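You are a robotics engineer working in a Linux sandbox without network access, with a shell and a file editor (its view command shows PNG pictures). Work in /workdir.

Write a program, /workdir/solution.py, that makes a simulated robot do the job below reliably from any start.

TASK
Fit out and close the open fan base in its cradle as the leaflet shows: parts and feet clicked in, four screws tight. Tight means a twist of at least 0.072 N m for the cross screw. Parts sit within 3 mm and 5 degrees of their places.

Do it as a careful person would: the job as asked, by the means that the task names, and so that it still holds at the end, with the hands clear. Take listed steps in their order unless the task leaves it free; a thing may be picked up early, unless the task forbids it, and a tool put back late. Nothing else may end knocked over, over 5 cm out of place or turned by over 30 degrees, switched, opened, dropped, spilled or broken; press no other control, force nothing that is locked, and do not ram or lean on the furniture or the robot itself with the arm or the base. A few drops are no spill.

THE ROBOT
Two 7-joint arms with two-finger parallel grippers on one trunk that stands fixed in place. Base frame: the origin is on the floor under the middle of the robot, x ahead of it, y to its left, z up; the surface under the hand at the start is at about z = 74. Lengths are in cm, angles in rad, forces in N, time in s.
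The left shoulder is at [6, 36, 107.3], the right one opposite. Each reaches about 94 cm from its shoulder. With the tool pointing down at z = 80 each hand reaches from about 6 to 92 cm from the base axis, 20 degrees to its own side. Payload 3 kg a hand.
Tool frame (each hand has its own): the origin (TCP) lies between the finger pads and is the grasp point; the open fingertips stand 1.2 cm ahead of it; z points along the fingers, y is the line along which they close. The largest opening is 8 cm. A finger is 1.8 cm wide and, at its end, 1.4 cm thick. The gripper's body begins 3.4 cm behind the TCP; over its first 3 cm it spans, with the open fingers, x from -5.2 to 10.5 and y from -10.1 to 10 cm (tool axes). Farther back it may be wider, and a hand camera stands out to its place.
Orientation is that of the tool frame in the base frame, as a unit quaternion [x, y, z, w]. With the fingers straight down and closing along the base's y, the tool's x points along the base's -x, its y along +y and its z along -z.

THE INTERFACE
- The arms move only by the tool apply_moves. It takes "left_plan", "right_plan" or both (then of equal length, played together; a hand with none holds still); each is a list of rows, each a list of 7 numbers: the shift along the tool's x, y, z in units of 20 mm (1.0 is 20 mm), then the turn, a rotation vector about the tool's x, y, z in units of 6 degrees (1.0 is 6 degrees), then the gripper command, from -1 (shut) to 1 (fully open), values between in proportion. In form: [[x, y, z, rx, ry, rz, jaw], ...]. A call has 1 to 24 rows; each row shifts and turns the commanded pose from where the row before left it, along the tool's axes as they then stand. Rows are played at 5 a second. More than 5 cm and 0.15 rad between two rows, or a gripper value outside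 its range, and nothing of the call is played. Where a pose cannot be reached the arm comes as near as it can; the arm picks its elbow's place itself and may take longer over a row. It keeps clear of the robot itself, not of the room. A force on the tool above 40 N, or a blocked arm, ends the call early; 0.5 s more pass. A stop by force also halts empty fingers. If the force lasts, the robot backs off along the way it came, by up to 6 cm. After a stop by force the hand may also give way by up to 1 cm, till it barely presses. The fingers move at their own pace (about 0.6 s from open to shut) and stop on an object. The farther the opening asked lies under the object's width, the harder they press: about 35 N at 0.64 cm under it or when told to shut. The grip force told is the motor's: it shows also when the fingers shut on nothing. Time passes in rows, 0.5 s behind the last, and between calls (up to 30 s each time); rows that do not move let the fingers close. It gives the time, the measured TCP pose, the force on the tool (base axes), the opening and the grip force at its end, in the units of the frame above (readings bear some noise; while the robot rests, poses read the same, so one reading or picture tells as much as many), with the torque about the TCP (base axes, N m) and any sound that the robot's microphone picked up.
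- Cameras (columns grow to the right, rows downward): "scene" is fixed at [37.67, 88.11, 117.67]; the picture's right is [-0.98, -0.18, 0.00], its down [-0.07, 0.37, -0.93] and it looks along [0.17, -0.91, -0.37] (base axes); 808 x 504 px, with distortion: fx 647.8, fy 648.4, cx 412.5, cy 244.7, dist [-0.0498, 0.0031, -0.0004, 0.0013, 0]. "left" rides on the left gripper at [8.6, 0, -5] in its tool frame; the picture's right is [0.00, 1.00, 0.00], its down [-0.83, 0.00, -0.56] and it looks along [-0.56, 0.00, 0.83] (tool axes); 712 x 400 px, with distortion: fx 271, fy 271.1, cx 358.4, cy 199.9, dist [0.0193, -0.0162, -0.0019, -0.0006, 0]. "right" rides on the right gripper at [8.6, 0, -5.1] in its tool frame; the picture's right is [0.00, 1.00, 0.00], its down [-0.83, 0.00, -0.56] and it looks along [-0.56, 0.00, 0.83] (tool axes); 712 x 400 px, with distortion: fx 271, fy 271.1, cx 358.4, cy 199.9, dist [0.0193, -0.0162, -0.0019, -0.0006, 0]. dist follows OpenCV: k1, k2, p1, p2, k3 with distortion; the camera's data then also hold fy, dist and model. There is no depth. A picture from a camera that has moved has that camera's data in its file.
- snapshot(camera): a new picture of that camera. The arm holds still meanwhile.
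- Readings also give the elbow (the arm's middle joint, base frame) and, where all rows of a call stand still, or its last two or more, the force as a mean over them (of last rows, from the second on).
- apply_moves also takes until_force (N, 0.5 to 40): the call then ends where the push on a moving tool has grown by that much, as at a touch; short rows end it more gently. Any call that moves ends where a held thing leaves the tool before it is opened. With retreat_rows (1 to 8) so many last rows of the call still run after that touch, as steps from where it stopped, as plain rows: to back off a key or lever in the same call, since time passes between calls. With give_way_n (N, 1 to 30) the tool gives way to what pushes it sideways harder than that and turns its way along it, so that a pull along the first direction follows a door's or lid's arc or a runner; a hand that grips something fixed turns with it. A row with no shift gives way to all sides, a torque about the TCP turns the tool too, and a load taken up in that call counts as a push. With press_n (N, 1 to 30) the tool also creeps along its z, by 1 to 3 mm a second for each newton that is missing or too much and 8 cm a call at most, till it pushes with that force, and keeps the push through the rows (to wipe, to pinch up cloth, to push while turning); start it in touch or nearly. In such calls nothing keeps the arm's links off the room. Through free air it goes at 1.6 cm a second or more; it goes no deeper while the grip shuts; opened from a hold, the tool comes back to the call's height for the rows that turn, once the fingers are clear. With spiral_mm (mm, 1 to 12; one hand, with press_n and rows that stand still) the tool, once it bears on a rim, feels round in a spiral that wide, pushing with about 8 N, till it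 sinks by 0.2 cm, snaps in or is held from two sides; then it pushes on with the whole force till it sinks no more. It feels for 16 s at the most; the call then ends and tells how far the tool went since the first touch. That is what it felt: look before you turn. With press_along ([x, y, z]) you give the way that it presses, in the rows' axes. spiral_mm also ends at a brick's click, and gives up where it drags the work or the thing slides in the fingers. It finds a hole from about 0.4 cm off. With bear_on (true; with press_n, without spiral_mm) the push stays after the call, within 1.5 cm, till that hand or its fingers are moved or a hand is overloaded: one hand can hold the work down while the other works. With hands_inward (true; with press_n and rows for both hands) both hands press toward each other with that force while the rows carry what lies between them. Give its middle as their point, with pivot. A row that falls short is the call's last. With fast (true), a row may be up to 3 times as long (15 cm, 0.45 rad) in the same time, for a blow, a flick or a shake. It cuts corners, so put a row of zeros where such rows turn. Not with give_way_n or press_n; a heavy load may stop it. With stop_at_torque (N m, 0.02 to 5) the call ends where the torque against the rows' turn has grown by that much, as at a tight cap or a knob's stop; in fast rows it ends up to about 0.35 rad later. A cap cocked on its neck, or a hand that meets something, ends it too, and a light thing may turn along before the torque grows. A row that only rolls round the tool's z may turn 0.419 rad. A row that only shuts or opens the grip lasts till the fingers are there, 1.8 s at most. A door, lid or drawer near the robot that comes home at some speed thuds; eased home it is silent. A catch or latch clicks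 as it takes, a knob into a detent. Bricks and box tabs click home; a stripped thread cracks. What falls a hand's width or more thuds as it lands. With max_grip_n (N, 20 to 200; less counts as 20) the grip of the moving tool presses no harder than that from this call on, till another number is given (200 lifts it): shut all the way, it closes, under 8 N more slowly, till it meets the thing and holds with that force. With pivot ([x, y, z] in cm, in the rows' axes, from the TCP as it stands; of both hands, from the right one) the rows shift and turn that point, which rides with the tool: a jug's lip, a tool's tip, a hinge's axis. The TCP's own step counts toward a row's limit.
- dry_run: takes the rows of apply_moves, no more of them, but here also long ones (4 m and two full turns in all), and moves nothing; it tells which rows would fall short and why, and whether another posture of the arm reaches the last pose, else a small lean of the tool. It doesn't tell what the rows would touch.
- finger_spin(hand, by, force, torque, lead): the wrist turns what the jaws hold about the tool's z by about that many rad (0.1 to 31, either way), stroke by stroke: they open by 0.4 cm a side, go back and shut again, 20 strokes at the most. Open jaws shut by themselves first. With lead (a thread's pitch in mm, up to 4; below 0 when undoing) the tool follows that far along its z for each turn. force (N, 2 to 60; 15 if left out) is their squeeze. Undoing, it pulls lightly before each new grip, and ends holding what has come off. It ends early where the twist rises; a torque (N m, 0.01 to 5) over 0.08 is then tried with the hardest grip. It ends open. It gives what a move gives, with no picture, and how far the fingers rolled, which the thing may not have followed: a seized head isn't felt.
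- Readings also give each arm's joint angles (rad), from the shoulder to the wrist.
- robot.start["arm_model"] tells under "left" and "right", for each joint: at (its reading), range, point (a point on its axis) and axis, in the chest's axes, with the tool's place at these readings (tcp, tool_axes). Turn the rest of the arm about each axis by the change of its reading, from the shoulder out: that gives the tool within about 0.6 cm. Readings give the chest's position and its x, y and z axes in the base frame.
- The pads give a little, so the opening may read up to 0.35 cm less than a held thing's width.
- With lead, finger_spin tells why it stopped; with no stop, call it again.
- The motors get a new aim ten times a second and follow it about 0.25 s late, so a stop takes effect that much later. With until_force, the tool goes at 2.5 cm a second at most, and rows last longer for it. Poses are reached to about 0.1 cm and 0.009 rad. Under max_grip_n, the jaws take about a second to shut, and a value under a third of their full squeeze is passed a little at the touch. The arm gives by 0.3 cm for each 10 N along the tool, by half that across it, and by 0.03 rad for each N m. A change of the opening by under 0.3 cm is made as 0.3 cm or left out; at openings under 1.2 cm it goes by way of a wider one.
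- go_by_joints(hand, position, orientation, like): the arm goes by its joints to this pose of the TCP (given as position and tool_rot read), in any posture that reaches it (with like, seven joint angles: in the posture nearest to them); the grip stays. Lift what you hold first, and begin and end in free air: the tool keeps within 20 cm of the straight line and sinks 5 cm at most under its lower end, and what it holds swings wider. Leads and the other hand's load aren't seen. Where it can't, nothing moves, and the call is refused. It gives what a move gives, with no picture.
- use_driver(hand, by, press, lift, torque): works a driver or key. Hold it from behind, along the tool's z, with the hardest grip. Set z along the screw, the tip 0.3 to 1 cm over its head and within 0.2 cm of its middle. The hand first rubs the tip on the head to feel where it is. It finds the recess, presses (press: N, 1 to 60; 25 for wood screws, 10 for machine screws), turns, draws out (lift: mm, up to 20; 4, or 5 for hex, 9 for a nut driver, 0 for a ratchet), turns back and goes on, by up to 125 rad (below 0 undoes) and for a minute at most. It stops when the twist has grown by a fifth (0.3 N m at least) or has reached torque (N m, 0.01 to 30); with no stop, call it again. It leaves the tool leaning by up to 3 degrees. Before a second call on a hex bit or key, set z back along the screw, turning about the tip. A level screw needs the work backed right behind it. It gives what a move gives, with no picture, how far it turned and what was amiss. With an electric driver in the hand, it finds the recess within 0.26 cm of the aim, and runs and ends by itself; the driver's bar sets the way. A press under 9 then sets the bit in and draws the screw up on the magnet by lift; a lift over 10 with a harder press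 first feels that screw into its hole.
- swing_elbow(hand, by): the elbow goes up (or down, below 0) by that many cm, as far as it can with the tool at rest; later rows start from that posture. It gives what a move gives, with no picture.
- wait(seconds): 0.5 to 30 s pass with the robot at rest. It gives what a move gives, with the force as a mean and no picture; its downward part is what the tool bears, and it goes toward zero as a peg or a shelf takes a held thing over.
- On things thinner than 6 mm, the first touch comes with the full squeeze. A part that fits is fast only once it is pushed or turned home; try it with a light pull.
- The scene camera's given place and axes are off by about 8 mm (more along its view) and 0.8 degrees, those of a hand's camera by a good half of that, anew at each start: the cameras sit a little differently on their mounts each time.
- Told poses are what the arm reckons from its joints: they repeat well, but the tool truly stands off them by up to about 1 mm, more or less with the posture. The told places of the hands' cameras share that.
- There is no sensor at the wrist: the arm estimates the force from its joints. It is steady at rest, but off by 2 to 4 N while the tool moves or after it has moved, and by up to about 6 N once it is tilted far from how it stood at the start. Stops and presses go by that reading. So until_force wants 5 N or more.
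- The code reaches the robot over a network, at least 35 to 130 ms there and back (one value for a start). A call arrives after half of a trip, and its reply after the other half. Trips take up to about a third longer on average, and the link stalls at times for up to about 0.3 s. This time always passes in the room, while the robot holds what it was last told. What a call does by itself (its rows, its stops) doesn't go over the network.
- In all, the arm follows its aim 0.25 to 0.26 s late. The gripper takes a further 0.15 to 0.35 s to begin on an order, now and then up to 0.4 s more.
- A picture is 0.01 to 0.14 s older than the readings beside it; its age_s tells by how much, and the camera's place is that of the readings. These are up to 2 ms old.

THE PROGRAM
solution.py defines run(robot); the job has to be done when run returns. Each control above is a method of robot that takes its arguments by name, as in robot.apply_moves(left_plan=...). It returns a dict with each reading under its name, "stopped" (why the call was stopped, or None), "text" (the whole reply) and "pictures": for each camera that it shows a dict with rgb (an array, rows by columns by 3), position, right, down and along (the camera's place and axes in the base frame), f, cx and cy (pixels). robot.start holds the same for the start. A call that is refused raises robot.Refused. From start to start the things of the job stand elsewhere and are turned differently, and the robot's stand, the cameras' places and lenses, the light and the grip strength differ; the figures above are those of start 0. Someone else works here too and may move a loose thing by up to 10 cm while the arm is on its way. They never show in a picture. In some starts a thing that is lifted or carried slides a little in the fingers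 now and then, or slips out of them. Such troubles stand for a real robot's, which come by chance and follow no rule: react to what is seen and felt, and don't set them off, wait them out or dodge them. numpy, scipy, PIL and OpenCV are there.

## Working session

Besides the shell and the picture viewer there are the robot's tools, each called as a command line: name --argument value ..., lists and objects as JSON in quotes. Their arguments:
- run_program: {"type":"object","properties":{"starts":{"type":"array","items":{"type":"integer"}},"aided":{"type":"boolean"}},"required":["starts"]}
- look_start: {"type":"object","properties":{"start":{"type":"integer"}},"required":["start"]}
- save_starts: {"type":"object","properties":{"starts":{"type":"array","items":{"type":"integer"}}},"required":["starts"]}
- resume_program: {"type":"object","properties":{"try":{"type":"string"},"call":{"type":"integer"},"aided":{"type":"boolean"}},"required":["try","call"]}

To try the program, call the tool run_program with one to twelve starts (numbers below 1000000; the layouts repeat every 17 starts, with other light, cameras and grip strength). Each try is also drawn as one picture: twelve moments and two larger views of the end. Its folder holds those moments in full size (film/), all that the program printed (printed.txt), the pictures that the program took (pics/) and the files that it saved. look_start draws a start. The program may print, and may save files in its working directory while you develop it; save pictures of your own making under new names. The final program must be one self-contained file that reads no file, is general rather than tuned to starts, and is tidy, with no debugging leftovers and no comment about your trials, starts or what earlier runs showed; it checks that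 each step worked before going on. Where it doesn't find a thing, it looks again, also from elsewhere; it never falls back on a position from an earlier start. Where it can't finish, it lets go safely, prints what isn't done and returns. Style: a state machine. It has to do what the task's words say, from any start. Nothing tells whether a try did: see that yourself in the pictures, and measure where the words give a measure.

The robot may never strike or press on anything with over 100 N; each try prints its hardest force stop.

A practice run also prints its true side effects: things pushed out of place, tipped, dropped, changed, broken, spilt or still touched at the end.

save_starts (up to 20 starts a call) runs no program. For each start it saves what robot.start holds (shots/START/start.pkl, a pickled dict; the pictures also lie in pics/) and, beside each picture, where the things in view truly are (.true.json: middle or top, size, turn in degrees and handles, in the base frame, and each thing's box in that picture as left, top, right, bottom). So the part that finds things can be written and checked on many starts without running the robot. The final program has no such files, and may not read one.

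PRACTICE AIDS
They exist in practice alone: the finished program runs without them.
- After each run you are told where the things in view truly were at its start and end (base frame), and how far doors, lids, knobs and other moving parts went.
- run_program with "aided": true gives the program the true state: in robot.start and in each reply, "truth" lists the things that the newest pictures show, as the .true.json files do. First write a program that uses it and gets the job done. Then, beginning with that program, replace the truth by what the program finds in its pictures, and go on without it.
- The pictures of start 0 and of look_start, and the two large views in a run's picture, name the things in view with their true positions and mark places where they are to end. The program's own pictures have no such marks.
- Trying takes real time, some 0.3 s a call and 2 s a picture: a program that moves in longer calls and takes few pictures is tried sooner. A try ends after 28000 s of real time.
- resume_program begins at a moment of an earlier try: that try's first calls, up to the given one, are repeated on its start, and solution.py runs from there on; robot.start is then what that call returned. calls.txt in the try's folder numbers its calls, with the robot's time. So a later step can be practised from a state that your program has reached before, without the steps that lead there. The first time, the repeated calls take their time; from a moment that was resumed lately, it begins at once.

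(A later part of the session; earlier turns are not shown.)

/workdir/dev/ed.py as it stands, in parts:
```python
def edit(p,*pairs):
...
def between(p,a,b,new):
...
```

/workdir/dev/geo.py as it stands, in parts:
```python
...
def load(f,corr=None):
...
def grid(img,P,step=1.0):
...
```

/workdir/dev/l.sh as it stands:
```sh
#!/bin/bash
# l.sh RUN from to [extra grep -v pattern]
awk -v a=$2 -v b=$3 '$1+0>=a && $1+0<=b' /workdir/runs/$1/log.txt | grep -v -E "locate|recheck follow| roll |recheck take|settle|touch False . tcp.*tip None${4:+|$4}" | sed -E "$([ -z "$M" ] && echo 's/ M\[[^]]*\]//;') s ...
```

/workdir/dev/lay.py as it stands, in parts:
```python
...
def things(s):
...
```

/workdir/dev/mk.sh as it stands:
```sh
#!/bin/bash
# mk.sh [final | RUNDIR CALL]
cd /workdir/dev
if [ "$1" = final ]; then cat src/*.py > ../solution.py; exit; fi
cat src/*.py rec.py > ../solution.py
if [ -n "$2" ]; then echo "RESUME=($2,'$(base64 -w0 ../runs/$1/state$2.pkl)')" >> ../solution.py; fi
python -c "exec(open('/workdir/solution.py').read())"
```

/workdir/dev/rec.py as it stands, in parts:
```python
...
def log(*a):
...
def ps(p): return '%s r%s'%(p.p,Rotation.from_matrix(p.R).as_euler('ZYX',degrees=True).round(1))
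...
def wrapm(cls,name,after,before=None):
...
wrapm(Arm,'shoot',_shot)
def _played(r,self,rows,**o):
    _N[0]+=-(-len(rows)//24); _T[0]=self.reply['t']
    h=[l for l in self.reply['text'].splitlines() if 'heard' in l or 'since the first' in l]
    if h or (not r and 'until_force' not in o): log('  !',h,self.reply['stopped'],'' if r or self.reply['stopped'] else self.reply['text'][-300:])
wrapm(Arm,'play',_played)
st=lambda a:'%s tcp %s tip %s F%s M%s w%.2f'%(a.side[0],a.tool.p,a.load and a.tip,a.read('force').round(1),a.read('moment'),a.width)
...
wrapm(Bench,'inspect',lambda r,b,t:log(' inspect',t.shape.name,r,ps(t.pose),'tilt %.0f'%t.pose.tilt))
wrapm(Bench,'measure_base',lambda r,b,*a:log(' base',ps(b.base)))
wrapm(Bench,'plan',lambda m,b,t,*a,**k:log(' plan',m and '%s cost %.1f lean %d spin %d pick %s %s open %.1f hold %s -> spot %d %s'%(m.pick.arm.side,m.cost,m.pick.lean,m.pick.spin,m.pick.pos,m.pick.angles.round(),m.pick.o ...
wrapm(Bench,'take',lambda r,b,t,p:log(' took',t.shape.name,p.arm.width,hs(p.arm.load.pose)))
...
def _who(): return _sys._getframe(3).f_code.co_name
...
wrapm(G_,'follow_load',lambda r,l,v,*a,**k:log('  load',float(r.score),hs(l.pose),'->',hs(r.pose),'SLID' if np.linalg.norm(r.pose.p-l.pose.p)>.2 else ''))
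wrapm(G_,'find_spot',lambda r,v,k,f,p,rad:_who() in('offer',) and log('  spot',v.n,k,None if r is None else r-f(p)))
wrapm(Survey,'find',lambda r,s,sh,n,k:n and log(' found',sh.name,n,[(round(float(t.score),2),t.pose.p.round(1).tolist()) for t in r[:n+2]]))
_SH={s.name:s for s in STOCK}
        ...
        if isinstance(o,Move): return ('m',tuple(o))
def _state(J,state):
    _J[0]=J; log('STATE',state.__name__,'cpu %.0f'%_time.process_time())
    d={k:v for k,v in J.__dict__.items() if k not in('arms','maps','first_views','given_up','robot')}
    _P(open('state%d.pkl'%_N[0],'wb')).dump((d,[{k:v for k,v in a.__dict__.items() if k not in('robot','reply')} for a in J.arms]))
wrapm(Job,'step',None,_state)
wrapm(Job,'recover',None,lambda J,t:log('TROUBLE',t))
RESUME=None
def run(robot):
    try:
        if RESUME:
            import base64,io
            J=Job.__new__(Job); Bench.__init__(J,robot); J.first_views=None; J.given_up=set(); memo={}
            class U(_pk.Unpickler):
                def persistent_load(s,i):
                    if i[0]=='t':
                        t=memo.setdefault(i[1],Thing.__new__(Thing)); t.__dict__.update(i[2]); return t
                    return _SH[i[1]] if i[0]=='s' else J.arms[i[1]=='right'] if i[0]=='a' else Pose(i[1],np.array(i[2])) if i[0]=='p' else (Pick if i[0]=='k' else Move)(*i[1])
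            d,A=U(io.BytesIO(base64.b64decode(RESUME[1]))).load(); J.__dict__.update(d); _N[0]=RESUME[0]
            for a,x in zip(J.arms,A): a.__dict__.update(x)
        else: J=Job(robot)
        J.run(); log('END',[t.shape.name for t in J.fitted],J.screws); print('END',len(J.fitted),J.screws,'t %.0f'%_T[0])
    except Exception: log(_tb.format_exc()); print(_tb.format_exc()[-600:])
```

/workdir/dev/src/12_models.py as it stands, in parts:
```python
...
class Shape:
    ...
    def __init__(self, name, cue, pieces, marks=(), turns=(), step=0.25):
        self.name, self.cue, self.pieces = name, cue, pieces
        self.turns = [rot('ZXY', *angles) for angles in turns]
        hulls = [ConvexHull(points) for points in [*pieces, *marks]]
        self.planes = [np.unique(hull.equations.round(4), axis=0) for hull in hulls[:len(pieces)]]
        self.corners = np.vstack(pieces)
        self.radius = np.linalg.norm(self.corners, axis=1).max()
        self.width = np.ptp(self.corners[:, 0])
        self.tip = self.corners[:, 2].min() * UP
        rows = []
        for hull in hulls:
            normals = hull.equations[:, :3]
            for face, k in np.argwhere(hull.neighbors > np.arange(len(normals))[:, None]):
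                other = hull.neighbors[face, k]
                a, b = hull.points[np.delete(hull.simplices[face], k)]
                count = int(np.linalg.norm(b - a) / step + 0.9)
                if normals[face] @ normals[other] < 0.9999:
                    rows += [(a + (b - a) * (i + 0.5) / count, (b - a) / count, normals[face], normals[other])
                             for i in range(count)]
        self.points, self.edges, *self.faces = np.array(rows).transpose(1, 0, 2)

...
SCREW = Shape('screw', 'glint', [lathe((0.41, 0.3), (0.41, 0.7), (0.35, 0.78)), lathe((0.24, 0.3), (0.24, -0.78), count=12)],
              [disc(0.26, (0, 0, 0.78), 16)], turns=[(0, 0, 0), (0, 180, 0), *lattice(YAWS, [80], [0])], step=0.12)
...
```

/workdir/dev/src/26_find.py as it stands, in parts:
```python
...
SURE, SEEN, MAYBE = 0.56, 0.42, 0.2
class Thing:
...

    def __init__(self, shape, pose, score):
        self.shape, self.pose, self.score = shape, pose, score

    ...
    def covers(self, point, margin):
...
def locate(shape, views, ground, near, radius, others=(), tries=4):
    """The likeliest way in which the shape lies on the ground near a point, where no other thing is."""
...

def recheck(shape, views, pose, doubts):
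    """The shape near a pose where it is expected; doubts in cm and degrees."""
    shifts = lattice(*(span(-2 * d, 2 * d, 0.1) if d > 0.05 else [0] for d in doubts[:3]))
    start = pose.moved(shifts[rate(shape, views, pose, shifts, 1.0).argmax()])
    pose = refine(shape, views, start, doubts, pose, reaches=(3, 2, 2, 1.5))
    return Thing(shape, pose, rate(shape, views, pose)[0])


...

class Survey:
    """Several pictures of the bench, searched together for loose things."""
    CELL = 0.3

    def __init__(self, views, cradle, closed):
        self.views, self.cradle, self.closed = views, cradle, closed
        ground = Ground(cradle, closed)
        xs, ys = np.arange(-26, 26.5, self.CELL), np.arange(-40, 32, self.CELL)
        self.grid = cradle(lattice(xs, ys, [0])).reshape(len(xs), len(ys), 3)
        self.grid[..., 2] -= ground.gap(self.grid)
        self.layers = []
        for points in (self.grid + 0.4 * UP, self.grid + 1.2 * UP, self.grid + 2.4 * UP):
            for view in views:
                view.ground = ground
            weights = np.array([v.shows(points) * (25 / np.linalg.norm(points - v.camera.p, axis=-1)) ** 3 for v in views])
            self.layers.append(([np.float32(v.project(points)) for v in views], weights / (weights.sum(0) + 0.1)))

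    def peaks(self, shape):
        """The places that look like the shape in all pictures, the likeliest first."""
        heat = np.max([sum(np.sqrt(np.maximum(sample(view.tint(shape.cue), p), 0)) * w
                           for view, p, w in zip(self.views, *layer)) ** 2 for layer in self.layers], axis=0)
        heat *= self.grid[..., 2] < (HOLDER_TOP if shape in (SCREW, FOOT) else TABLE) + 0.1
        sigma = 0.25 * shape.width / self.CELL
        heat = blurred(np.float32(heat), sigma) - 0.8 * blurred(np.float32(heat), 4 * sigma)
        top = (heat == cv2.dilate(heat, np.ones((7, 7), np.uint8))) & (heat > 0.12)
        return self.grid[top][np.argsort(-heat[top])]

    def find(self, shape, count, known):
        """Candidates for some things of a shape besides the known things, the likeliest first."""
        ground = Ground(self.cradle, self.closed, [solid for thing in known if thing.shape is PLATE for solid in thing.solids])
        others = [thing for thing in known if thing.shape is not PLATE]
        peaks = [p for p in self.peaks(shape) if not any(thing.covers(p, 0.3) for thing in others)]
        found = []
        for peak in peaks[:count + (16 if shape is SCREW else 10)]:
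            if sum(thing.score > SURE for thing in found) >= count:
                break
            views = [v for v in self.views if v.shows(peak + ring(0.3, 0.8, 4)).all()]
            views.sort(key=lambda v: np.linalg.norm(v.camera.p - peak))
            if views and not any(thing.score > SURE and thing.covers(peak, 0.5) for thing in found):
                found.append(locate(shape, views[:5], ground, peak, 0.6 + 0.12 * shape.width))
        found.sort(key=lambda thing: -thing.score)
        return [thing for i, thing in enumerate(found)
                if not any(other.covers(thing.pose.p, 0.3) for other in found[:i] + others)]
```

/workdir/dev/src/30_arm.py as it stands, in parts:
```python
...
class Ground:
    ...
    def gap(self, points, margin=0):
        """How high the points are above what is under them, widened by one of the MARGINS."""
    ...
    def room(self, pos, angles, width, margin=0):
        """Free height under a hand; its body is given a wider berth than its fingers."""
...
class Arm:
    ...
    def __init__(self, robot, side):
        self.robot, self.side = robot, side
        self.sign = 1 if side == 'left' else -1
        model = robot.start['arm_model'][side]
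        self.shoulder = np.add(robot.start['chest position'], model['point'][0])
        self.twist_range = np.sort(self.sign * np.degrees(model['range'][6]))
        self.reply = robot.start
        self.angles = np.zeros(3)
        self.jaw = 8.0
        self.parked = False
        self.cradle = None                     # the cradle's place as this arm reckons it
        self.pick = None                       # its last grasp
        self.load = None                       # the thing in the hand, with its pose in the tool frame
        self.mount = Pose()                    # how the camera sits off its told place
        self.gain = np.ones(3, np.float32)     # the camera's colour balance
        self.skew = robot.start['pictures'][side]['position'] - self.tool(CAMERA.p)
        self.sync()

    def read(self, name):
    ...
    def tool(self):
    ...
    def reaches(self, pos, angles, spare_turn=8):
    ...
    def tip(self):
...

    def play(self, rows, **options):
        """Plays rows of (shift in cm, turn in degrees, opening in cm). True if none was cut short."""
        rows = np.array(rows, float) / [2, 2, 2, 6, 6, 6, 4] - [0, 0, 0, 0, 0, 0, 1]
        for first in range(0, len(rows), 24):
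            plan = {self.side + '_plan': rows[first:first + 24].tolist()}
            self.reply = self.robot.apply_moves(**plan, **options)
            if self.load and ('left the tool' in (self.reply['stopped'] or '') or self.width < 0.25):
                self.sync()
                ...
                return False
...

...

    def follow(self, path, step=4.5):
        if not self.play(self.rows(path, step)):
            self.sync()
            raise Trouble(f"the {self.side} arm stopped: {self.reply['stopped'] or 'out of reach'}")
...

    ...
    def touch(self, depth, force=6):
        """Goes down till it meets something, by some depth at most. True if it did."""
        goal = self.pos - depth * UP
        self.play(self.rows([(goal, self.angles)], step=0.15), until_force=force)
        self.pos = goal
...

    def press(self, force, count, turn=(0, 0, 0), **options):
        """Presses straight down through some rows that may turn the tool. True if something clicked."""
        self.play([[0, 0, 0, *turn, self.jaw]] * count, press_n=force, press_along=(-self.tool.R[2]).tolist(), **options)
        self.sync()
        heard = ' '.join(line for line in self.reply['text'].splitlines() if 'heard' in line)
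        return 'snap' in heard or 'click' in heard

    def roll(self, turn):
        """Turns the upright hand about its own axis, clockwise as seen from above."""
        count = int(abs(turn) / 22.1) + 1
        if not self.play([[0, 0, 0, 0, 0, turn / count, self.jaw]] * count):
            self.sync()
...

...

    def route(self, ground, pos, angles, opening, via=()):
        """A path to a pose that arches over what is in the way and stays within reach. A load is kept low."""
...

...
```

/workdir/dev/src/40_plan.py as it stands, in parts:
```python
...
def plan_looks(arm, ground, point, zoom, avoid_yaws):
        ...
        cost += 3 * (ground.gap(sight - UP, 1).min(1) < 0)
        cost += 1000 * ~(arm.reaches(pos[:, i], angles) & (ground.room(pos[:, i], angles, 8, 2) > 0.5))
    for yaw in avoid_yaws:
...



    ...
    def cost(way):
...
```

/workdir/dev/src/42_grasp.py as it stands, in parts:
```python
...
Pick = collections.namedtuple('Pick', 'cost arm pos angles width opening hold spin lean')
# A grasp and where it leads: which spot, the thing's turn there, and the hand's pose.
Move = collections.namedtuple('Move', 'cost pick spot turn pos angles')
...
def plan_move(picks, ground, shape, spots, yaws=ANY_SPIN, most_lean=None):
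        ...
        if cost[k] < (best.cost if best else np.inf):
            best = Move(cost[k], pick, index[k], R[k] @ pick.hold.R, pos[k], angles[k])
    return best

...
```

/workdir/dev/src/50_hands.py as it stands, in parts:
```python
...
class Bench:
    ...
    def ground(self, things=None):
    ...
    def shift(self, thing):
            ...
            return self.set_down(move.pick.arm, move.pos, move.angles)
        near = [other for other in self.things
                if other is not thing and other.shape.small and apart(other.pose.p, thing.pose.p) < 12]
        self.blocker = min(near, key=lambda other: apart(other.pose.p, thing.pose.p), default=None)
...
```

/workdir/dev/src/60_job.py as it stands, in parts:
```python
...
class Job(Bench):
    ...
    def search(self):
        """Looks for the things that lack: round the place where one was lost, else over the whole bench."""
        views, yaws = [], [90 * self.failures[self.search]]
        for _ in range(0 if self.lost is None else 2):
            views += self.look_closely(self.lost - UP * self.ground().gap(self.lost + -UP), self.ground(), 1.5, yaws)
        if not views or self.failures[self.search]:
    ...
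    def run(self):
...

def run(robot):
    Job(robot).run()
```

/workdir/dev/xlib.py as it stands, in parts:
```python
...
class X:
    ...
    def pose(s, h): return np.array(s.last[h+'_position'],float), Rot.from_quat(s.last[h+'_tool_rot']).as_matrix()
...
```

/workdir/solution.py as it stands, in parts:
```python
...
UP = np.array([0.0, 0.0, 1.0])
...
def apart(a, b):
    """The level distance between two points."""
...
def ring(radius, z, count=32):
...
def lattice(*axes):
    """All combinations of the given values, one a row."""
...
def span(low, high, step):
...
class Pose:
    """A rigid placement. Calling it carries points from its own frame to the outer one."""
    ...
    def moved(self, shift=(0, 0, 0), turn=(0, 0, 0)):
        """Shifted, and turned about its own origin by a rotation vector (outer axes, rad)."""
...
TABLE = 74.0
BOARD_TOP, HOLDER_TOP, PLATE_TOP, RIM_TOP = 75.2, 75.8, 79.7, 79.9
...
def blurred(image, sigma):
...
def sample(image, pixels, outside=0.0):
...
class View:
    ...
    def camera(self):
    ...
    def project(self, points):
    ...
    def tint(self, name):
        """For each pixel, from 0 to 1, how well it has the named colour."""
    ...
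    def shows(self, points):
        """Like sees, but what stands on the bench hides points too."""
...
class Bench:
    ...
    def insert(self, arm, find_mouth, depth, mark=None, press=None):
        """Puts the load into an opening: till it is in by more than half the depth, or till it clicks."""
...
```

```bash
cd /workdir/dev; python - <<'EOF'
import sys; sys.path.insert(0,'/workdir/dev'); from ed import *
edit('12_models.py',("        self.width = np.ptp","        self.small = self.radius < 5\n        self.width = np.ptp"))
open('/workdir/dev/src/12_models.py','a').write("BIT_POINT = 0.65                                             # how far beyond its outline the bit bears\n")
edit('26_find.py',("def __init__(self, shape, pose, score):","def __init__(self, shape, pose, score=1.0):"),
("def recheck(",'''def identify(shape, views, ground, near, others):
    """locate for close pictures, with an ever wider search while there is doubt."""
    found = []
    for radius in (0.7 + 0.1 * shape.width, 3.0):
        found.append(locate(shape, views, ground, near, radius, others, tries=8))
        if found[-1].score > SEEN + 0.05:
            break
    return max(found, key=lambda thing: thing.score)


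def recheck('''))
between('26_find.py','class Survey:',None,'''class Survey:
    """Several pictures of the bench, searched together for loose things."""
    CELL = 0.3

    def __init__(self, views, cradle, ground, lost):
        self.views, self.lost = views, lost
        xs, ys = np.arange(-26, 26.5, self.CELL), np.arange(-40, 34, self.CELL)
        self.grid = cradle(lattice(xs, ys, [0])).reshape(len(xs), len(ys), 3)
        self.grid[..., 2] -= ground.gap(self.grid)
        self.layers = []
        for view in views:
            view.ground = ground
        for points in (self.grid + 0.4 * UP, self.grid + 1.2 * UP, self.grid + 2.4 * UP):
            weights = np.array([v.shows(points) * (25 / np.linalg.norm(points - v.camera.p, axis=-1)) ** 3 for v in views])
            self.layers.append(([np.float32(v.project(points)) for v in views], weights / (weights.sum(0) + 0.1)))

    def near_loss(self, points):
        return self.lost is not None and apart(points, self.lost) < 12

    def peaks(self, shape):
        """The places that look like the shape in all pictures, the likeliest first."""
        heat = np.max([sum(np.sqrt(np.maximum(sample(view.tint(shape.cue), p), 0)) * w
                           for view, p, w in zip(self.views, *layer)) ** 2 for layer in self.layers], axis=0)
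        heat *= (self.grid[..., 2] < (HOLDER_TOP if shape.small else TABLE) + 0.1) | self.near_loss(self.grid)
        sigma = 0.25 * shape.width / self.CELL
        heat = blurred(np.float32(heat), sigma) - 0.8 * blurred(np.float32(heat), 4 * sigma)
        top = (heat == cv2.dilate(heat, np.ones((7, 7), np.uint8))) & (heat > 0.12)
        return self.grid[top][np.argsort(-heat[top] * (1 + self.near_loss(self.grid[top])))]

    def find(self, shape, count, ground, others, ruled_out):
        """Candidates for some things of a shape besides the other things, the likeliest first."""
        peaks = [p for p in self.peaks(shape) if not any(thing.covers(p, 0.3) for thing in others)]
        found = []
        for peak in peaks[:count + (16 if shape is SCREW else 10)]:
            if sum(thing.score > SURE for thing in found) >= count:
                break
            views = [v for v in self.views if v.shows(peak + ring(0.3, 0.8, 4)).all()]
            views.sort(key=lambda v: np.linalg.norm(v.camera.p - peak))
            if views and not any(thing.score > SURE and thing.covers(peak, 0.5) for thing in found):
                thing = locate(shape, views[:5], ground, peak, 0.6 + 0.12 * shape.width)
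                thing.score -= 0.2 * sum(old.shape is shape and old.covers(thing.pose.p, 0.6) for old in ruled_out)
                found += [thing] if thing.score > MAYBE else []
        found.sort(key=lambda thing: -thing.score - 0.1 * self.near_loss(thing.pose.p))
        return [thing for i, thing in enumerate(found)
                if not any(other.covers(thing.pose.p, 0.3) for other in found[:i] + others)]
''')
edit('40_plan.py',("cost += 1000 * ~(arm.reaches(pos[:, i], angles) & (ground.room(pos[:, i], angles, 8, 2) > 0.5))","cost[~arm.reaches(pos[:, i], angles) | (ground.room(pos[:, i], angles, 8, 2) < 0.5)] = np.inf"))
edit('42_grasp.py',("Move(cost[k], pick, index[k],","Move(cost[k], pick, spots[index[k]],"),("where it leads: which spot,","where it leads: the spot,"))
edit('30_arm.py',
('''        self.parked = False
''','''        self.parked = False
        self.heard = ''                        # the sounds since it last went to touch something
'''),
('''    def play(self, rows''','''    def tip_is_at(self, height):
        self.load.pose = self.load.pose.moved(self.tool.R[2] * (height - self.tip[2]))

    @property
    def lean(self):
        """The pitch of the hand at which its load stands upright."""
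        axis = self.load.pose.R[:, 2]
        return np.degrees(np.arctan2(-axis[0], -axis[2]))

    def play(self, rows'''),
('''            if self.load and ('left the tool\'''','''            self.heard += ''.join(line for line in self.reply['text'].splitlines() if 'heard' in line)
            if self.load and ('left the tool\''''),
('''    def follow(self, path, step=4.5):
        if not self.play(self.rows(path, step)):
''','''    def follow(self, path, step=4.5, opening=0.0):
        """Goes along a path. The fingers take a new opening after its first leg and before its last."""
        rows = self.rows(path, step)
        if opening and opening != self.jaw:
            first, last = len(self.rows(path[:1], step)), len(self.rows(path[:-1], step))
            rows[last:last] = [[0] * 7] * (first + 6 - last)
            rows[first:] = [row[:6] + [opening] for row in rows[first:]]
            self.jaw = opening
        if not self.play(rows):
'''),
('''        goal = self.pos - depth * UP
''','''        goal, self.heard = self.pos - depth * UP, ''
'''),
('''may turn the tool. True if something clicked."""''','''may turn the tool."""'''),
('''        heard = ' '.join(line for line in self.reply['text'].splitlines() if 'heard' in line)
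        return 'snap' in heard or 'click' in heard
''','''
    def push_home(self):
        """Presses the load into its seat. True if it clicked."""
        for force in (26, 30):
            self.press(force, 8)
            if 'snap' in self.heard or 'click' in self.heard:
                return True
        return False
'''),
('''    def route(self,''','''    def let_go(self, opening):
        """Opens the hand while it eases off what it still presses with."""
        self.load, self.jaw = None, opening
        self.follow([(self.pos + 0.02 * max(0, self.read('force')[2] - 5) * UP, self.angles)] * 5)

    def route(self,'''),
('''        count = int(abs(turn) / 22.1) + 1
        if not self.play([[0, 0, 0, 0, 0, turn / count, self.jaw]] * count):''','''        steps = np.diff(span(0, turn, 22.1))
        if len(steps) and not self.play([[0, 0, 0, 0, 0, step, self.jaw] for step in steps]):'''))
edit('50_hands.py',('''        near = [other for other in self.things
''','''        self.blame_neighbour(thing)

    def blame_neighbour(self, thing):
        near = [other for other in self.things
'''))
edit('60_job.py',("[90 * self.failures[self.search]]","[70 * self.tours]"),("self.lost - UP * self.ground().gap(self.lost + -UP)","self.lost + UP * (1 - self.ground().gap(self.lost))"))
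s=open('/workdir/dev/rec.py').read()
s=s.replace("wrapm(Bench,'measure_base',lambda r,b,*a:log(' base',ps(b.base)))","wrapm(Bench,'track_base',lambda r,b,v:log(' base',[x.n for x in v],r,b.base.p[:2],'%.1f'%b.base.yaw))")
i=s.index("wrapm(Bench,'plan'"); j=s.index("\n",i)
s=s[:i]+"wrapm(globals(),'plan_move',lambda m,*a,**k:log(' plan',_who(),m and '%s cost %.1f lean %s spin %d pick %s %s open %.1f hold %s -> %s %s tilt %.0f'%(m.pick.arm.side[0],m.cost,m.pick.lean,m.pick.spin,m.pick.pos,m.pick.angles.round(),m.pick.opening,m.pick.hold.p,m.spot.round(1),m.angles.round(),Pose(R=m.turn).tilt)))"+s[j:]
s=s.replace("_who() in('offer',)","_who() in('stick_in',)").replace("lambda r,s,sh,n,k:n and","lambda r,s,sh,n,*k:n and").replace("r[:n+2]","r[:n+3]")
s=s.replace("""def _state(J,state):
    _J[0]=J; log(""","""def _state(J,state,*a):
    if a: return
    _J[0]=J; log(""").replace("wrapm(Job,'step',None,_state)","wrapm(Job,'attempt',None,_state)").replace("'first_views','given_up',","'failures',").replace("J.first_views=None; J.given_up=set();","J.failures=collections.Counter();")
s=s.replace("wrapm(Job,'recover',None,lambda J,t:log('TROUBLE',t))","wrapm(Job,'recover',None,lambda J,t:log('TROUBLE',t,[st(a) for a in J.arms if not a.parked]))")
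s=s.replace("""def _played(r,self,rows,**o):
    _N[0]+=-(-len(rows)//24); _T[0]=self.reply['t']
    h=[l for l in self.reply['text'].splitlines() if 'heard' in l or 'since the first' in l]
    if h or (not r and 'until_force' not in o): log('  !',h,self.reply['stopped'],'' if r or self.reply['stopped'] else self.reply['text'][-300:])
wrapm(Arm,'play',_played)""","""class _Robot:
    def __init__(s,r): s.r=r; s.start=dict(r.start); s.Refused=r.Refused; s.snapshot=r.snapshot
    def apply_moves(s,**o):
        r=s.r.apply_moves(**o); _N[0]+=1; _T[0]=r['t']
        h=[l for l in r['text'].splitlines() if 'heard' in l or 'since the first' in l or 'out of reach' in l]
        if h or (r['stopped'] and ('until_force' not in o or 'left the' in r['stopped'])): log('  !',h,r['stopped'])
        return r""")
s=s.replace("""def run(robot):
    try:
        if RESUME:
""","""def run(robot):
    robot=_Robot(robot)
    try:
        if RESUME:
            s0=_pk.loads(__import__('base64').b64decode(RESUME[2])); robot.start={**s0,**{k:v for k,v in robot.start.items() if k!='pictures'}}
""")
open('/workdir/dev/rec.py','w').write(s)
open('/workdir/dev/mk.sh','w').write('''#!/bin/bash
# mk.sh [final | RUNDIR CALL]
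cd /workdir/dev
if [ "$1" = final ]; then cat src/*.py > ../solution.py; exit; fi
cat src/*.py rec.py > ../solution.py
if [ -n "$2" ]; then echo "RESUME=($2,'$(base64 -w0 ../runs/$1/state$2.pkl)','$(python -c "
import pickle,base64
s=pickle.load(open('/workdir/shots/0/start.pkl','rb'))
print(base64.b64encode(pickle.dumps({'arm_model':s['arm_model'],'chest position':s['chest position'],'pictures':{h:{'position':[0,0,0]} for h in('left','right')}})).decode())")')" >> ../solution.py; fi
python -c "exec(open('/workdir/solution.py').read())"
''')
EOF
./mk.sh; cat > lint.py <<'EOF'
# poor man's pyflakes: undefined globals, unused top-level names, unknown attributes, long lines
import ast,builtins,glob,re,symtable
src=''.join(open(f).read() for f in sorted(glob.glob('/workdir/dev/src/*.py')))
top=symtable.symtable(src,'s','exec'); defined={s.get_name() for s in top.get_symbols() if s.is_assigned() or s.is_imported() or s.is_namespace()}
def walk(t):
    for s in t.get_symbols():
        if s.is_global() and s.is_referenced() and s.get_name() not in defined and not hasattr(builtins,s.get_name()): print('undefined',s.get_name(),'in',t.get_name())
        if t.get_type()=='function' and s.is_local() and not s.is_referenced() and s.get_name() not in('_','self','.0') and not any(s.get_name() in c.get_frees() for c in t.get_children() if c.get_type()=='function'): print('unused local',s.get_name(),'in',t.get_name())
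    for c in t.get_children(): walk(c)
walk(top)
tree=ast.parse(src)
names=defined|{n.name for n in ast.walk(tree) if isinstance(n,ast.FunctionDef)}|{n.attr for n in ast.walk(tree) if isinstance(n,ast.Attribute) and isinstance(n.ctx,ast.Store)}
for n in sorted(names):
    if len(re.findall(r'\b%s\b'%n,src))<2 and not n.startswith('__'): print('unused',n)
for n in ast.walk(tree):
    if isinstance(n,ast.Attribute) and isinstance(n.value,ast.Name) and n.value.id in('self','arm','view','thing','shape','ground') and n.attr not in names and not re.search(r'\b%s\b[A-Z_, ]* ='%n.attr,src): print('attr?',n.value.id,n.attr)
print(len(src.splitlines()),'lines; long:',[i+1 for i,l in enumerate(src.splitlines()) if len(l)>125])
EOF
python lint.py
```

```text
unused local count in lathe
unused local kind in find_spots
unused local radius in find_spots
unused local frame in misses
unused local points in __init__
unused local others in find
unused local shape in loose
unused local thing in others
unused local thing in ground_round
unused local point in look_closely
unused local zoom in look_closely
unused local cost in look_closely
unused local arm in look_closely
unused local angles in look_at_ends
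unused local distance in look_at_ends
unused local upright in picks
unused local ground in picks
unused local aside in tour
unused local spin in fit_part
unused local above in take_driver
1752 lines; long: [1034, 1053, 1112, 1567]
```

```bash
cd /workdir/dev; sed -i '/unused local/d' lint.py
```

```text
(no output)
```

run_program --starts '[13,14]'

```text
start 13: the program ran to its end; ended at 1703 s after 1046 calls; force stops 0; side effects: none; picture: runs/026_start13/film.png
truly, at the start (base frame, cm): hanger plate middle [76.5, -0.6, 74.6], turned -87.0 degrees; run capacitor middle [78.5, 15.7, 74.9], turned -125.0 degrees; speed switch middle [52.4, 28.3, 75.0], turned 121.0 degrees; terminal block middle [43.8, -0.1, 74.9], turned 52.0 degrees; cross screw middle [46.8, -5.3, 74.8], turned -133.0 degrees; cross screw middle [78.5, -10.1, 74.9], turned 169.0 degrees; cross screw middle [81.1, -7.8, 74.9], turned 144.0 degrees; cross screw middle [48.2, -1.5, 74.8], turned -147.0 degrees; rubber foot middle [77.9, -5.0, 75.1], turned 142.0 degrees; rubber foot middle [50.3, -14.9, 75.0], turned 31.0 degrees; rubber foot middle [46.1, -16.2, 75.0], turned -151.0 degrees; solder tube middle [61.0, 42.4, 87.2], turned -90.0 degrees; fuse tube middle [61.0, 49.2, 86.2], turned -90.0 degrees; round capacitor middle [61.0, 56.0, 86.9], turned -90.0 degrees; open fan base middle [59.0, 1.0, 77.5], turned -90.0 degrees; red screwdriver middle [72.3, -24.8, 75.5], turned 27.0 degrees
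truly, at the end (base frame, cm): hanger plate middle [59.0, 1.2, 80.3], turned -93.0 degrees; cross screw middle [60.6, -8.4, 79.4], turned 92.0 degrees; cross screw middle [56.9, 11.3, 79.4], turned 141.0 degrees; cross screw middle [63.3, 8.5, 80.1], turned -44.0 degrees; cross screw middle [56.6, -8.2, 79.4], turned -116.0 degrees; rubber foot middle [40.9, 7.0, 75.0], turned 157.0 degrees; rubber foot middle [50.3, -14.9, 75.0], turned 31.0 degrees; rubber foot middle [46.1, -16.2, 75.0], turned -151.0 degrees; checked towel middle [41.1, 69.5, 83.6], its own corners [[27.0, 51.7, 83.6], [55.0, 51.8, 83.6], [54.3, 87.2, 83.6], [27.4, 87.4, 83.6]], 99% lying open; fuse tube middle [61.0, 49.2, 86.2], turned -90.0 degrees; solder tube middle [61.0, 42.4, 87.2], turned -90.0 degrees; round capacitor middle [61.0, 56.0, 86.9], turned -90.0 degrees; oil bottle middle [61.0, 62.8, 89.0], turned -90.0 degrees; studded end shield middle [55.0, -52.0, 78.1], turned -84.0 degrees; copper wire reel middle [61.0, 69.1, 86.0], turned -90.0 degrees; felt ring middle [52.5, -41.5, 74.7], turned -90.0 degrees
run_down: a screw has left its hole
set_screw: the screw is not where it was
search: not found: screw
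search: not found: screw
search: the right arm stopped: out of reach
search: not found: screw
search: not found: screw
search: not found: screw
Not done: a screw is down, not tight; a screw is down, not tight; a screw is out, not tight; a screw is down, not tight; a foot is not in; a foot is not in; a foot is not in
END 7 ['down', 'down', 'out', 'down'] t 1703

start 14: the program ran to its end; ended at 627 s after 339 calls; force stops 1, the hardest at 40 N; side effects: none; picture: runs/026_start14/film.png
truly, at the start (base frame, cm): hanger plate middle [77.2, 1.0, 74.6], turned -88.0 degrees; run capacitor middle [43.2, 4.0, 74.9], turned -126.0 degrees; speed switch middle [71.0, 22.3, 75.0], turned 174.0 degrees; terminal block middle [63.5, 28.0, 74.9], turned -179.0 degrees; cross screw middle [48.4, 9.5, 74.8], turned -80.0 degrees; cross screw middle [75.1, -21.6, 74.8], turned 124.0 degrees; cross screw middle [79.2, -5.1, 74.9], turned 79.0 degrees; cross screw middle [44.0, -14.3, 74.8], turned -24.0 degrees; rubber foot middle [73.8, -8.6, 75.1], turned 57.0 degrees; rubber foot middle [68.9, -17.0, 75.0], turned -72.0 degrees; rubber foot middle [69.7, -22.1, 75.0], turned 49.0 degrees; solder tube middle [61.0, 42.4, 87.2], turned -90.0 degrees; red screwdriver middle [62.7, -31.6, 75.5], turned -20.0 degrees; sleeve bush middle [58.5, -41.5, 74.7], turned -90.0 degrees; felt ring middle [52.5, -41.5, 74.7], turned -90.0 degrees; shaft spacer middle [64.5, -41.5, 74.6], turned -90.0 degrees
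truly, at the end (base frame, cm): hanger plate middle [77.2, 1.0, 74.6], turned -88.0 degrees; run capacitor middle [59.1, 6.2, 77.9], turned -90.0 degrees; speed switch middle [59.1, 0.6, 78.1], turned 90.0 degrees; terminal block middle [59.2, -5.0, 78.0], turned 90.0 degrees; cross screw middle [48.4, 9.5, 74.8], turned -80.0 degrees; cross screw middle [75.1, -21.6, 74.8], turned 124.0 degrees; cross screw middle [79.2, -5.1, 74.9], turned 79.0 degrees; cross screw middle [44.0, -14.3, 74.8], turned -24.0 degrees; rubber foot middle [73.8, -8.6, 75.1], turned 57.0 degrees; rubber foot middle [68.9, -17.0, 75.0], turned -72.0 degrees; rubber foot middle [69.7, -22.1, 75.0], turned 49.0 degrees; checked towel middle [41.1, 69.5, 83.6], its own corners [[27.0, 51.7, 83.6], [55.0, 51.8, 83.6], [54.3, 87.2, 83.6], [27.4, 87.4, 83.6]], 99% lying open; fuse tube middle [61.0, 49.2, 86.2], turned -90.0 degrees; solder tube middle [61.0, 42.4, 87.2], turned -90.0 degrees; round capacitor middle [61.0, 56.0, 86.9], turned -90.0 degrees; oil bottle middle [61.0, 62.8, 89.0], turned -90.0 degrees
fit_part: the capacitor is not where it was
fit_part: the left arm stopped: stopped in row 3 (left hand): the force on the tool passed its limit at 40 N (the readings are from after the stop); the commanded pose is now the measured one
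search: not found: terminal block
search: not found: terminal block
search: not found: terminal block
search: not found: terminal block
search: not found: terminal block
search: not found: terminal block
Not done: the terminal block is not in; the plate is not in; a screw is out, not tight; a screw is out, not tight; a screw is out, not tight; a screw is out, not tight; a foot is not in; a foot is not in; a foot is not in
END 2 ['out', 'out', 'out', 'out'] t 627
```

```bash
cd /workdir/dev; ./l.sh 026_start14 25 175 | cut -c1-210
```

```text
29 found plate 1 [(0.81, [77.2, 1.1, 74.0])]
29 found screwdriver 1 [(0.68, [61.5, -31.1, 75.4])]
29 found capacitor 1 [(0.79, [43.4, 4.3, 74.9])]
29 found terminal block 1 [(0.63, [63.4, 28.1, 74.9])]
29 found switch 1 [(0.65, [70.9, 22.4, 75.0])]
29 found foot 3 [(0.7, [73.8, -8.6, 75.2]), (0.66, [69.7, -22.1, 75.1]), (0.59, [68.9, -17.0, 75.2])]
29 found screw 4 [(0.57, [44.0, -14.3, 74.8]), (0.49, [48.4, 9.6, 74.8]), (0.44, [75.1, -21.6, 74.8]), (0.43, [79.2, -5.1, 74.8]), (0.31, [85.5, -3.4, 75.4]), (0.3, [51.9
36 inspect screw True [48.4 9.62 74.84] r[6.2 0. 0.] tilt 0
43 inspect screw True [75.2 -21.7 74.8] r[-3.5 0. 0.] tilt 0
50 inspect screw True [79.26 -5.23 74.85] r[2.2 0. 0.] tilt 0
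50 STATE fit_part cpu 20
56 inspect capacitor False [43.39 4.34 74.88] r[-34.7 -0.2 1.5] tilt 2
56 TROUBLE the capacitor is not where it was ['r tcp [40.19 -1.96 79.61] tip None F[2.3 1.9 0.3] w8.00']
57 STATE search cpu 21
70 found capacitor 1 [(0.86, [36.4, -0.9, 74.9])]
70 STATE fit_part cpu 23
76 inspect capacitor True [36.41 -0.97 74.86] r[-35.7 0. 0.] tilt 0
76 plan fit_part r cost 4.5 lean 0 spin 90 pick [36.41 -0.97 76.11] [54. -0. 0.] open 3.1 hold [0. 0. 1.25] -> [59. 6.7 77.] [90. 0. 0.] tilt 0
80 base [78, 80] 6 [59.11 0.94] -0.1
89 took capacitor 1.91 [-0.03 0. 1.23] z[0. 0.]
91 load 0.70 [-0.03 0. 1.23] z[0. 0.] -> [0.01 0.01 1.23] z[-0.2 -0.] 
96 touch True r tcp [59.16 6.59 79.24] tip [59.15 6.58 77.13] F[2.3 1. 0.] w1.91
96 offer [59.12 6.54 77.8] sunk 0.67
97 ! ['heard: snap'] None
97 press None r tcp [59.21 6.65 79.08] tip [59.21 6.64 76.97] F[-3.9 -4.3 25.7] w1.91
99 STATE fit_part cpu 25
106 inspect switch True [70.93 22.45 74.96] r[84.3 0. 0.] tilt 0
106 plan fit_part l cost 2.3 lean 0 spin 270 pick [70.93 22.45 76.01] [-6. -0. 0.] open 4.1 hold [0. 0. 1.05] -> [59.1 0.5 77.] [-90. 0. 0.] tilt 0
110 base [108, 110] 5 [59.01 1.21] 0.3
119 took switch 2.92 [0.08 0. 1.09] z[0. 0.]
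121 load 0.67 [0.08 0. 1.09] z[0. 0.] -> [-0.02 0.06 0.96] z[1.5 0.] 
126 touch True l tcp [59.06 0.7 79.08] tip [59.11 0.7 77.12] F[0.3 -1.7 1.3] w2.92
126 offer [59.01 0.81 77.8] sunk 0.68
127 ! ['heard: snap'] None
127 press None l tcp [59.12 0.67 78.94] tip [59.17 0.66 76.98] F[-5.7 2.3 25.2] w2.92
129 STATE fit_part cpu 26
135 inspect terminal block True [63.45 28.08 74.91] r[90.5 0. 0.] tilt 0
135 plan fit_part l cost 4.2 lean 0 spin 0 pick [63.45 28.08 76.06] [91. -0. 0.] open 3.1 hold [0. 0. 1.15] -> [59. -4.7 77.] [0. 0. 0.] tilt 0
139 base [137, 139] 4 [59.04 1.23] 0.3
148 took terminal block 1.91 [-0.01 0. 1.08] z[0. 0.]
150 load 0.72 [-0.01 0. 1.08] z[0. 0.] -> [-0.06 0.09 1.07] z[0.2 -0.] 
155 touch True l tcp [59.07 -4.8 79.13] tip [59.13 -4.72 77.17] F[0.2 -2.3 1.8] w1.91
155 offer [59.06 -4.67 77.8] sunk 0.63
156 ! ['heard: snap'] None
156 press None l tcp [59.14 -4.9 79.] tip [59.2 -4.82 77.05] F[-4. 2.7 25.6] w1.91
157 ! [] stopped in row 3 (left hand): the force on the tool passed its limit at 40 N (the readings are from after the stop); the commanded pose is now the measured one
157 TROUBLE the left arm stopped: stopped in row 3 (left hand): the force on the tool passed its limit at 40 N (the readings are from after the stop); the commanded pose 
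158 STATE search cpu 28
```

```bash
cd /workdir/runs/026_start14; grep -E "^ *15[4-9]" calls.txt | cut -c1-600; grep -E "^15[5-8] " log.txt | cut -c1-400; ls . film | head -30
```

```text
154 255.0 s apply_moves
155 257.7 s apply_moves
156 259.9 s apply_moves
157 261.0 s apply_moves
158 261.8 s apply_moves
159 264.4 s apply_moves
155 t258   touch True l tcp [59.07 -4.8  79.13] tip [59.13 -4.72 77.17] F[ 0.2 -2.3  1.8] M[ 0.28 -0.06  0.04] w1.91
155 t258  offer [59.06 -4.67 77.8 ] sunk 0.63
156 t260   ! ['heard: snap'] None
156 t260   press None l tcp [59.14 -4.9  79.  ] tip [59.2  -4.82 77.05] F[-4.   2.7 25.6] M[ 0.28  0.1  -0.02] w1.91
157 t261   ! [] stopped in row 3 (left hand): the force on the tool passed its limit at 40 N (the readings are from after the stop); the commanded pose is now the measured one
157 t261 TROUBLE the left arm stopped: stopped in row 3 (left hand): the force on the tool passed its limit at 40 N (the readings are from after the stop); the commanded pose is now the measured one ['l tcp [59.05 -4.87 78.78] tip None F[ 0.4 -1.6  3.5] M[ 0.26 -0.06 -0.05] w2.51']
158 t262 STATE search cpu 28
.:
calls.txt
film
film.png
log.txt
pics
printed.txt
solution.py
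state0.pkl
state129.pkl
state158.pkl
state185.pkl
state2.pkl
state220.pkl
state253.pkl
state281.pkl
state309.pkl
state50.pkl
state57.pkl
state70.pkl
state99.pkl
views.pkl

film:
00_0s.png
01_23s.png
02_50s.png
03_95s.png
04_122s.png
05_156s.png
```

```bash
cd /workdir/dev; python p.py 026_start14 2 1 150 160 ; ./l.sh 026_start13 25 760 "load|inspect|found" | grep -v -E "^[0-9]+ (base|spot)" | cut -c1-150 | tail -75
```

```text
298 touch True r tcp [60.98 -8.06 81.24] tip [61.22 -8.42 78.96] F[1. -0.8 0.4] w0.82
298 offer [61.19 -8.44 79.7] sunk 0.74
300 STATE run_down cpu 41
302 recheck find_head [302] screw head 0.52 d [-0.05 0.03 -0.] [61.1 -8.25 79.9] r[0. -0. 0.]
307 touch True r tcp [61.13 -8.27 81.12] tip None F[0.1 -0.5 0.8] w1.80
351 touch True r tcp [61.11 -8.23 81.44] tip None F[1.8 0.2 1.9] w0.00
352 STATE set_screw cpu 42
358 plan fill_hole r cost 2.9 lean 0 spin 0 pick [48.19 -1.4 76.13] [3. -0. 0.] open 2.0 hold [0. 0. 1.33] -> [57.1 -8.3 79.1] [60. 0. 0.] tilt 0
367 took screw 0.79 [-0.09 0. 1.2] z[0. 0.]
369 touch True r tcp [58.13 -7.35 81.8] tip [58.18 -7.27 79.82] F[0.6 1.1 1.6] w0.79
377 touch True r tcp [56.97 -8.23 81.11] tip [57.02 -8.05 79.01] F[1.8 0.3 2.4] w0.79
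377 offer [57.01 -8.02 79.7] sunk 0.69
379 STATE run_down cpu 46
381 recheck find_head [381] screw head 0.44 d [-0.06 -0.02 -0.] [56.95 -8.18 79.9] r[-1. -0. 0.]
386 touch True r tcp [56.96 -8.15 81.12] tip None F[-1.3 -1. 2.5] w1.80
428 touch True r tcp [56.94 -8.12 81.43] tip None F[2.1 1.2 1.8] w0.00
429 STATE set_screw cpu 46
435 plan fill_hole r cost 2.7 lean 0 spin 330 pick [61.5 -18.27 77.31] [-32. -0. 0.] open 2.0 hold [0. 0. 1.33] -> [56.8 11.4 79.1] [-30. 0. 0.] tilt 
444 took screw 0.77 [-0.05 0. 1.31] z[0. 0.]
447 touch True r tcp [55.83 10.42 81.93] tip [55.89 10.41 79.84] F[-0.1 -0.5 1.5] w0.77
455 touch True r tcp [56.73 11.45 81.92] tip [56.84 11.4 79.69] F[1.7 0.2 0.4] w0.77
455 offer [56.86 11.36 79.7] sunk 0.01
458 touch True r tcp [55.76 10.47 81.92] tip [55.89 10.41 79.69] F[1.1 1.1 1.9] w0.77
466 touch True r tcp [56.72 11.47 81.93] tip [56.85 11.41 79.71] F[0.7 0.4 1.5] w0.77
466 offer [56.86 11.36 79.7] sunk -0.01
474 touch True r tcp [56.89 11.4 81.74] tip [56.99 11.34 79.52] F[0.6 -1.3 2.4] w0.77
474 offer [56.87 11.38 79.7] sunk 0.18
480 touch True r tcp [56.67 11.5 81.89] tip [56.8 11.43 79.67] F[0.1 -0.2 1.7] w0.77
480 offer [56.86 11.4 79.7] sunk 0.03
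488 touch True r tcp [56.94 11.62 81.92] tip [57.06 11.57 79.7] F[1.5 -0.7 1.5] w0.77
488 offer [56.86 11.42 79.7] sunk 0.00
494 touch True r tcp [56.67 11.38 81.93] tip [56.79 11.31 79.71] F[3.3 0.1 0.] w0.77
494 offer [56.91 11.4 79.7] sunk -0.01
502 touch True r tcp [56.76 11.56 81.9] tip [56.88 11.49 79.68] F[0.4 0.7 1.1] w0.77
502 offer [56.9 11.41 79.7] sunk 0.02
510 touch True r tcp [56.82 11.34 81.19] tip [56.94 11.27 78.97] F[0.2 1.3 1.3] w0.77
510 offer [56.92 11.4 79.7] sunk 0.73
512 STATE run_down cpu 52
514 recheck find_head [514] screw head 0.40 d [-0.13 -0.11 -0.] [56.73 11.43 79.9] r[-1.8 -0. 0.]
519 touch True r tcp [56.77 11.41 81.15] tip None F[1.5 0.5 0.1] w1.78
562 touch True r tcp [56.74 11.44 81.43] tip None F[1.1 1.9 1.4] w0.00
563 STATE set_screw cpu 52
569 plan fill_hole r cost 2.6 lean 0 spin 0 pick [65.48 -18.02 77.31] [0. -0. 0.] open 2.0 hold [0. 0. 1.33] -> [61.9 11.4 79.1] [0. 0. 0.] tilt 0
578 took screw 0.79 [-0.01 0. 1.34] z[0. 0.]
580 touch True r tcp [60.67 10.82 81.94] tip [60.68 10.82 79.82] F[0.6 0.4 0.3] w0.77
588 touch True r tcp [61.92 11.19 81.88] tip [62.03 11.23 79.64] F[1. -0.8 0.9] w0.77
588 offer [62. 11.24 79.7] sunk 0.06
591 touch True r tcp [61.31 9.89 81.91] tip [61.43 9.93 79.67] F[0.9 -1.2 1.3] w0.77
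596 touch True r tcp [61.79 11.3 81.88] tip [61.88 11.35 79.67] F[1.9 -1.3 2.5] w0.77
596 offer [61.88 11.29 79.7] sunk 0.03
602 touch True r tcp [62. 11.24 81.9] tip [62.09 11.29 79.69] F[0.8 0.1 1.7] w0.77
602 offer [61.98 11.22 79.7] sunk 0.01
610 touch True r tcp [61.77 11.15 81.91] tip [61.75 11.28 79.69] F[1.3 -0.3 1.2] w0.77
610 offer [61.99 11.22 79.7] sunk 0.01
615 touch True r tcp [61.34 11.34 81.88] tip [62.04 11.39 79.54] F[0.9 1.1 1.2] w0.77
615 offer [61.94 11.25 79.7] sunk 0.16
623 touch True r tcp [61.25 11.06 81.86] tip [61.93 11.09 79.52] F[1.9 0.3 0.3] w0.77
623 offer [61.95 11.24 79.7] sunk 0.18
631 touch True r tcp [61.25 11.29 81.87] tip [61.92 11.29 79.53] F[1. 0.9 -0.9] w0.77
631 offer [62.01 11.2 79.7] sunk 0.17
639 touch True r tcp [61.32 11.15 81.87] tip [61.97 11.16 79.53] F[2. 1.2 0.7] w0.77
639 offer [61.94 11.25 79.7] sunk 0.17
645 touch True r tcp [62.11 11.27 81.86] tip [62.27 11.3 79.52] F[1.9 -0.6 0.2] w0.77
645 offer [61.93 11.24 79.7] sunk 0.18
653 touch True r tcp [60.82 11.2 81.88] tip [61.68 11.19 79.46] F[0.9 1. 0.9] w0.77
653 offer [61.97 11.21 79.7] sunk 0.24
655 STATE run_down cpu 58
657 recheck find_head [657] screw head 0.14 d [0.11 -0.12 0.] [62.11 11.09 79.9] r[-2.4 0. 0.]
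662 touch True r tcp [62.06 11.25 81.14] tip None F[1.2 -0.4 1.3] w1.78
668 TROUBLE a screw has left its hole ['r tcp [61.98 11.21 81.33] tip None F[-0.3 -0.6 -0.8] w0.00']
670 STATE search cpu 58
684 STATE set_screw cpu 61
690 TROUBLE the screw is not where it was ['l tcp [52.36 -2.29 82.39] tip None F[0.1 2.9 -1.1] w7.99']
691 STATE search cpu 63
742 STATE search cpu 77
```

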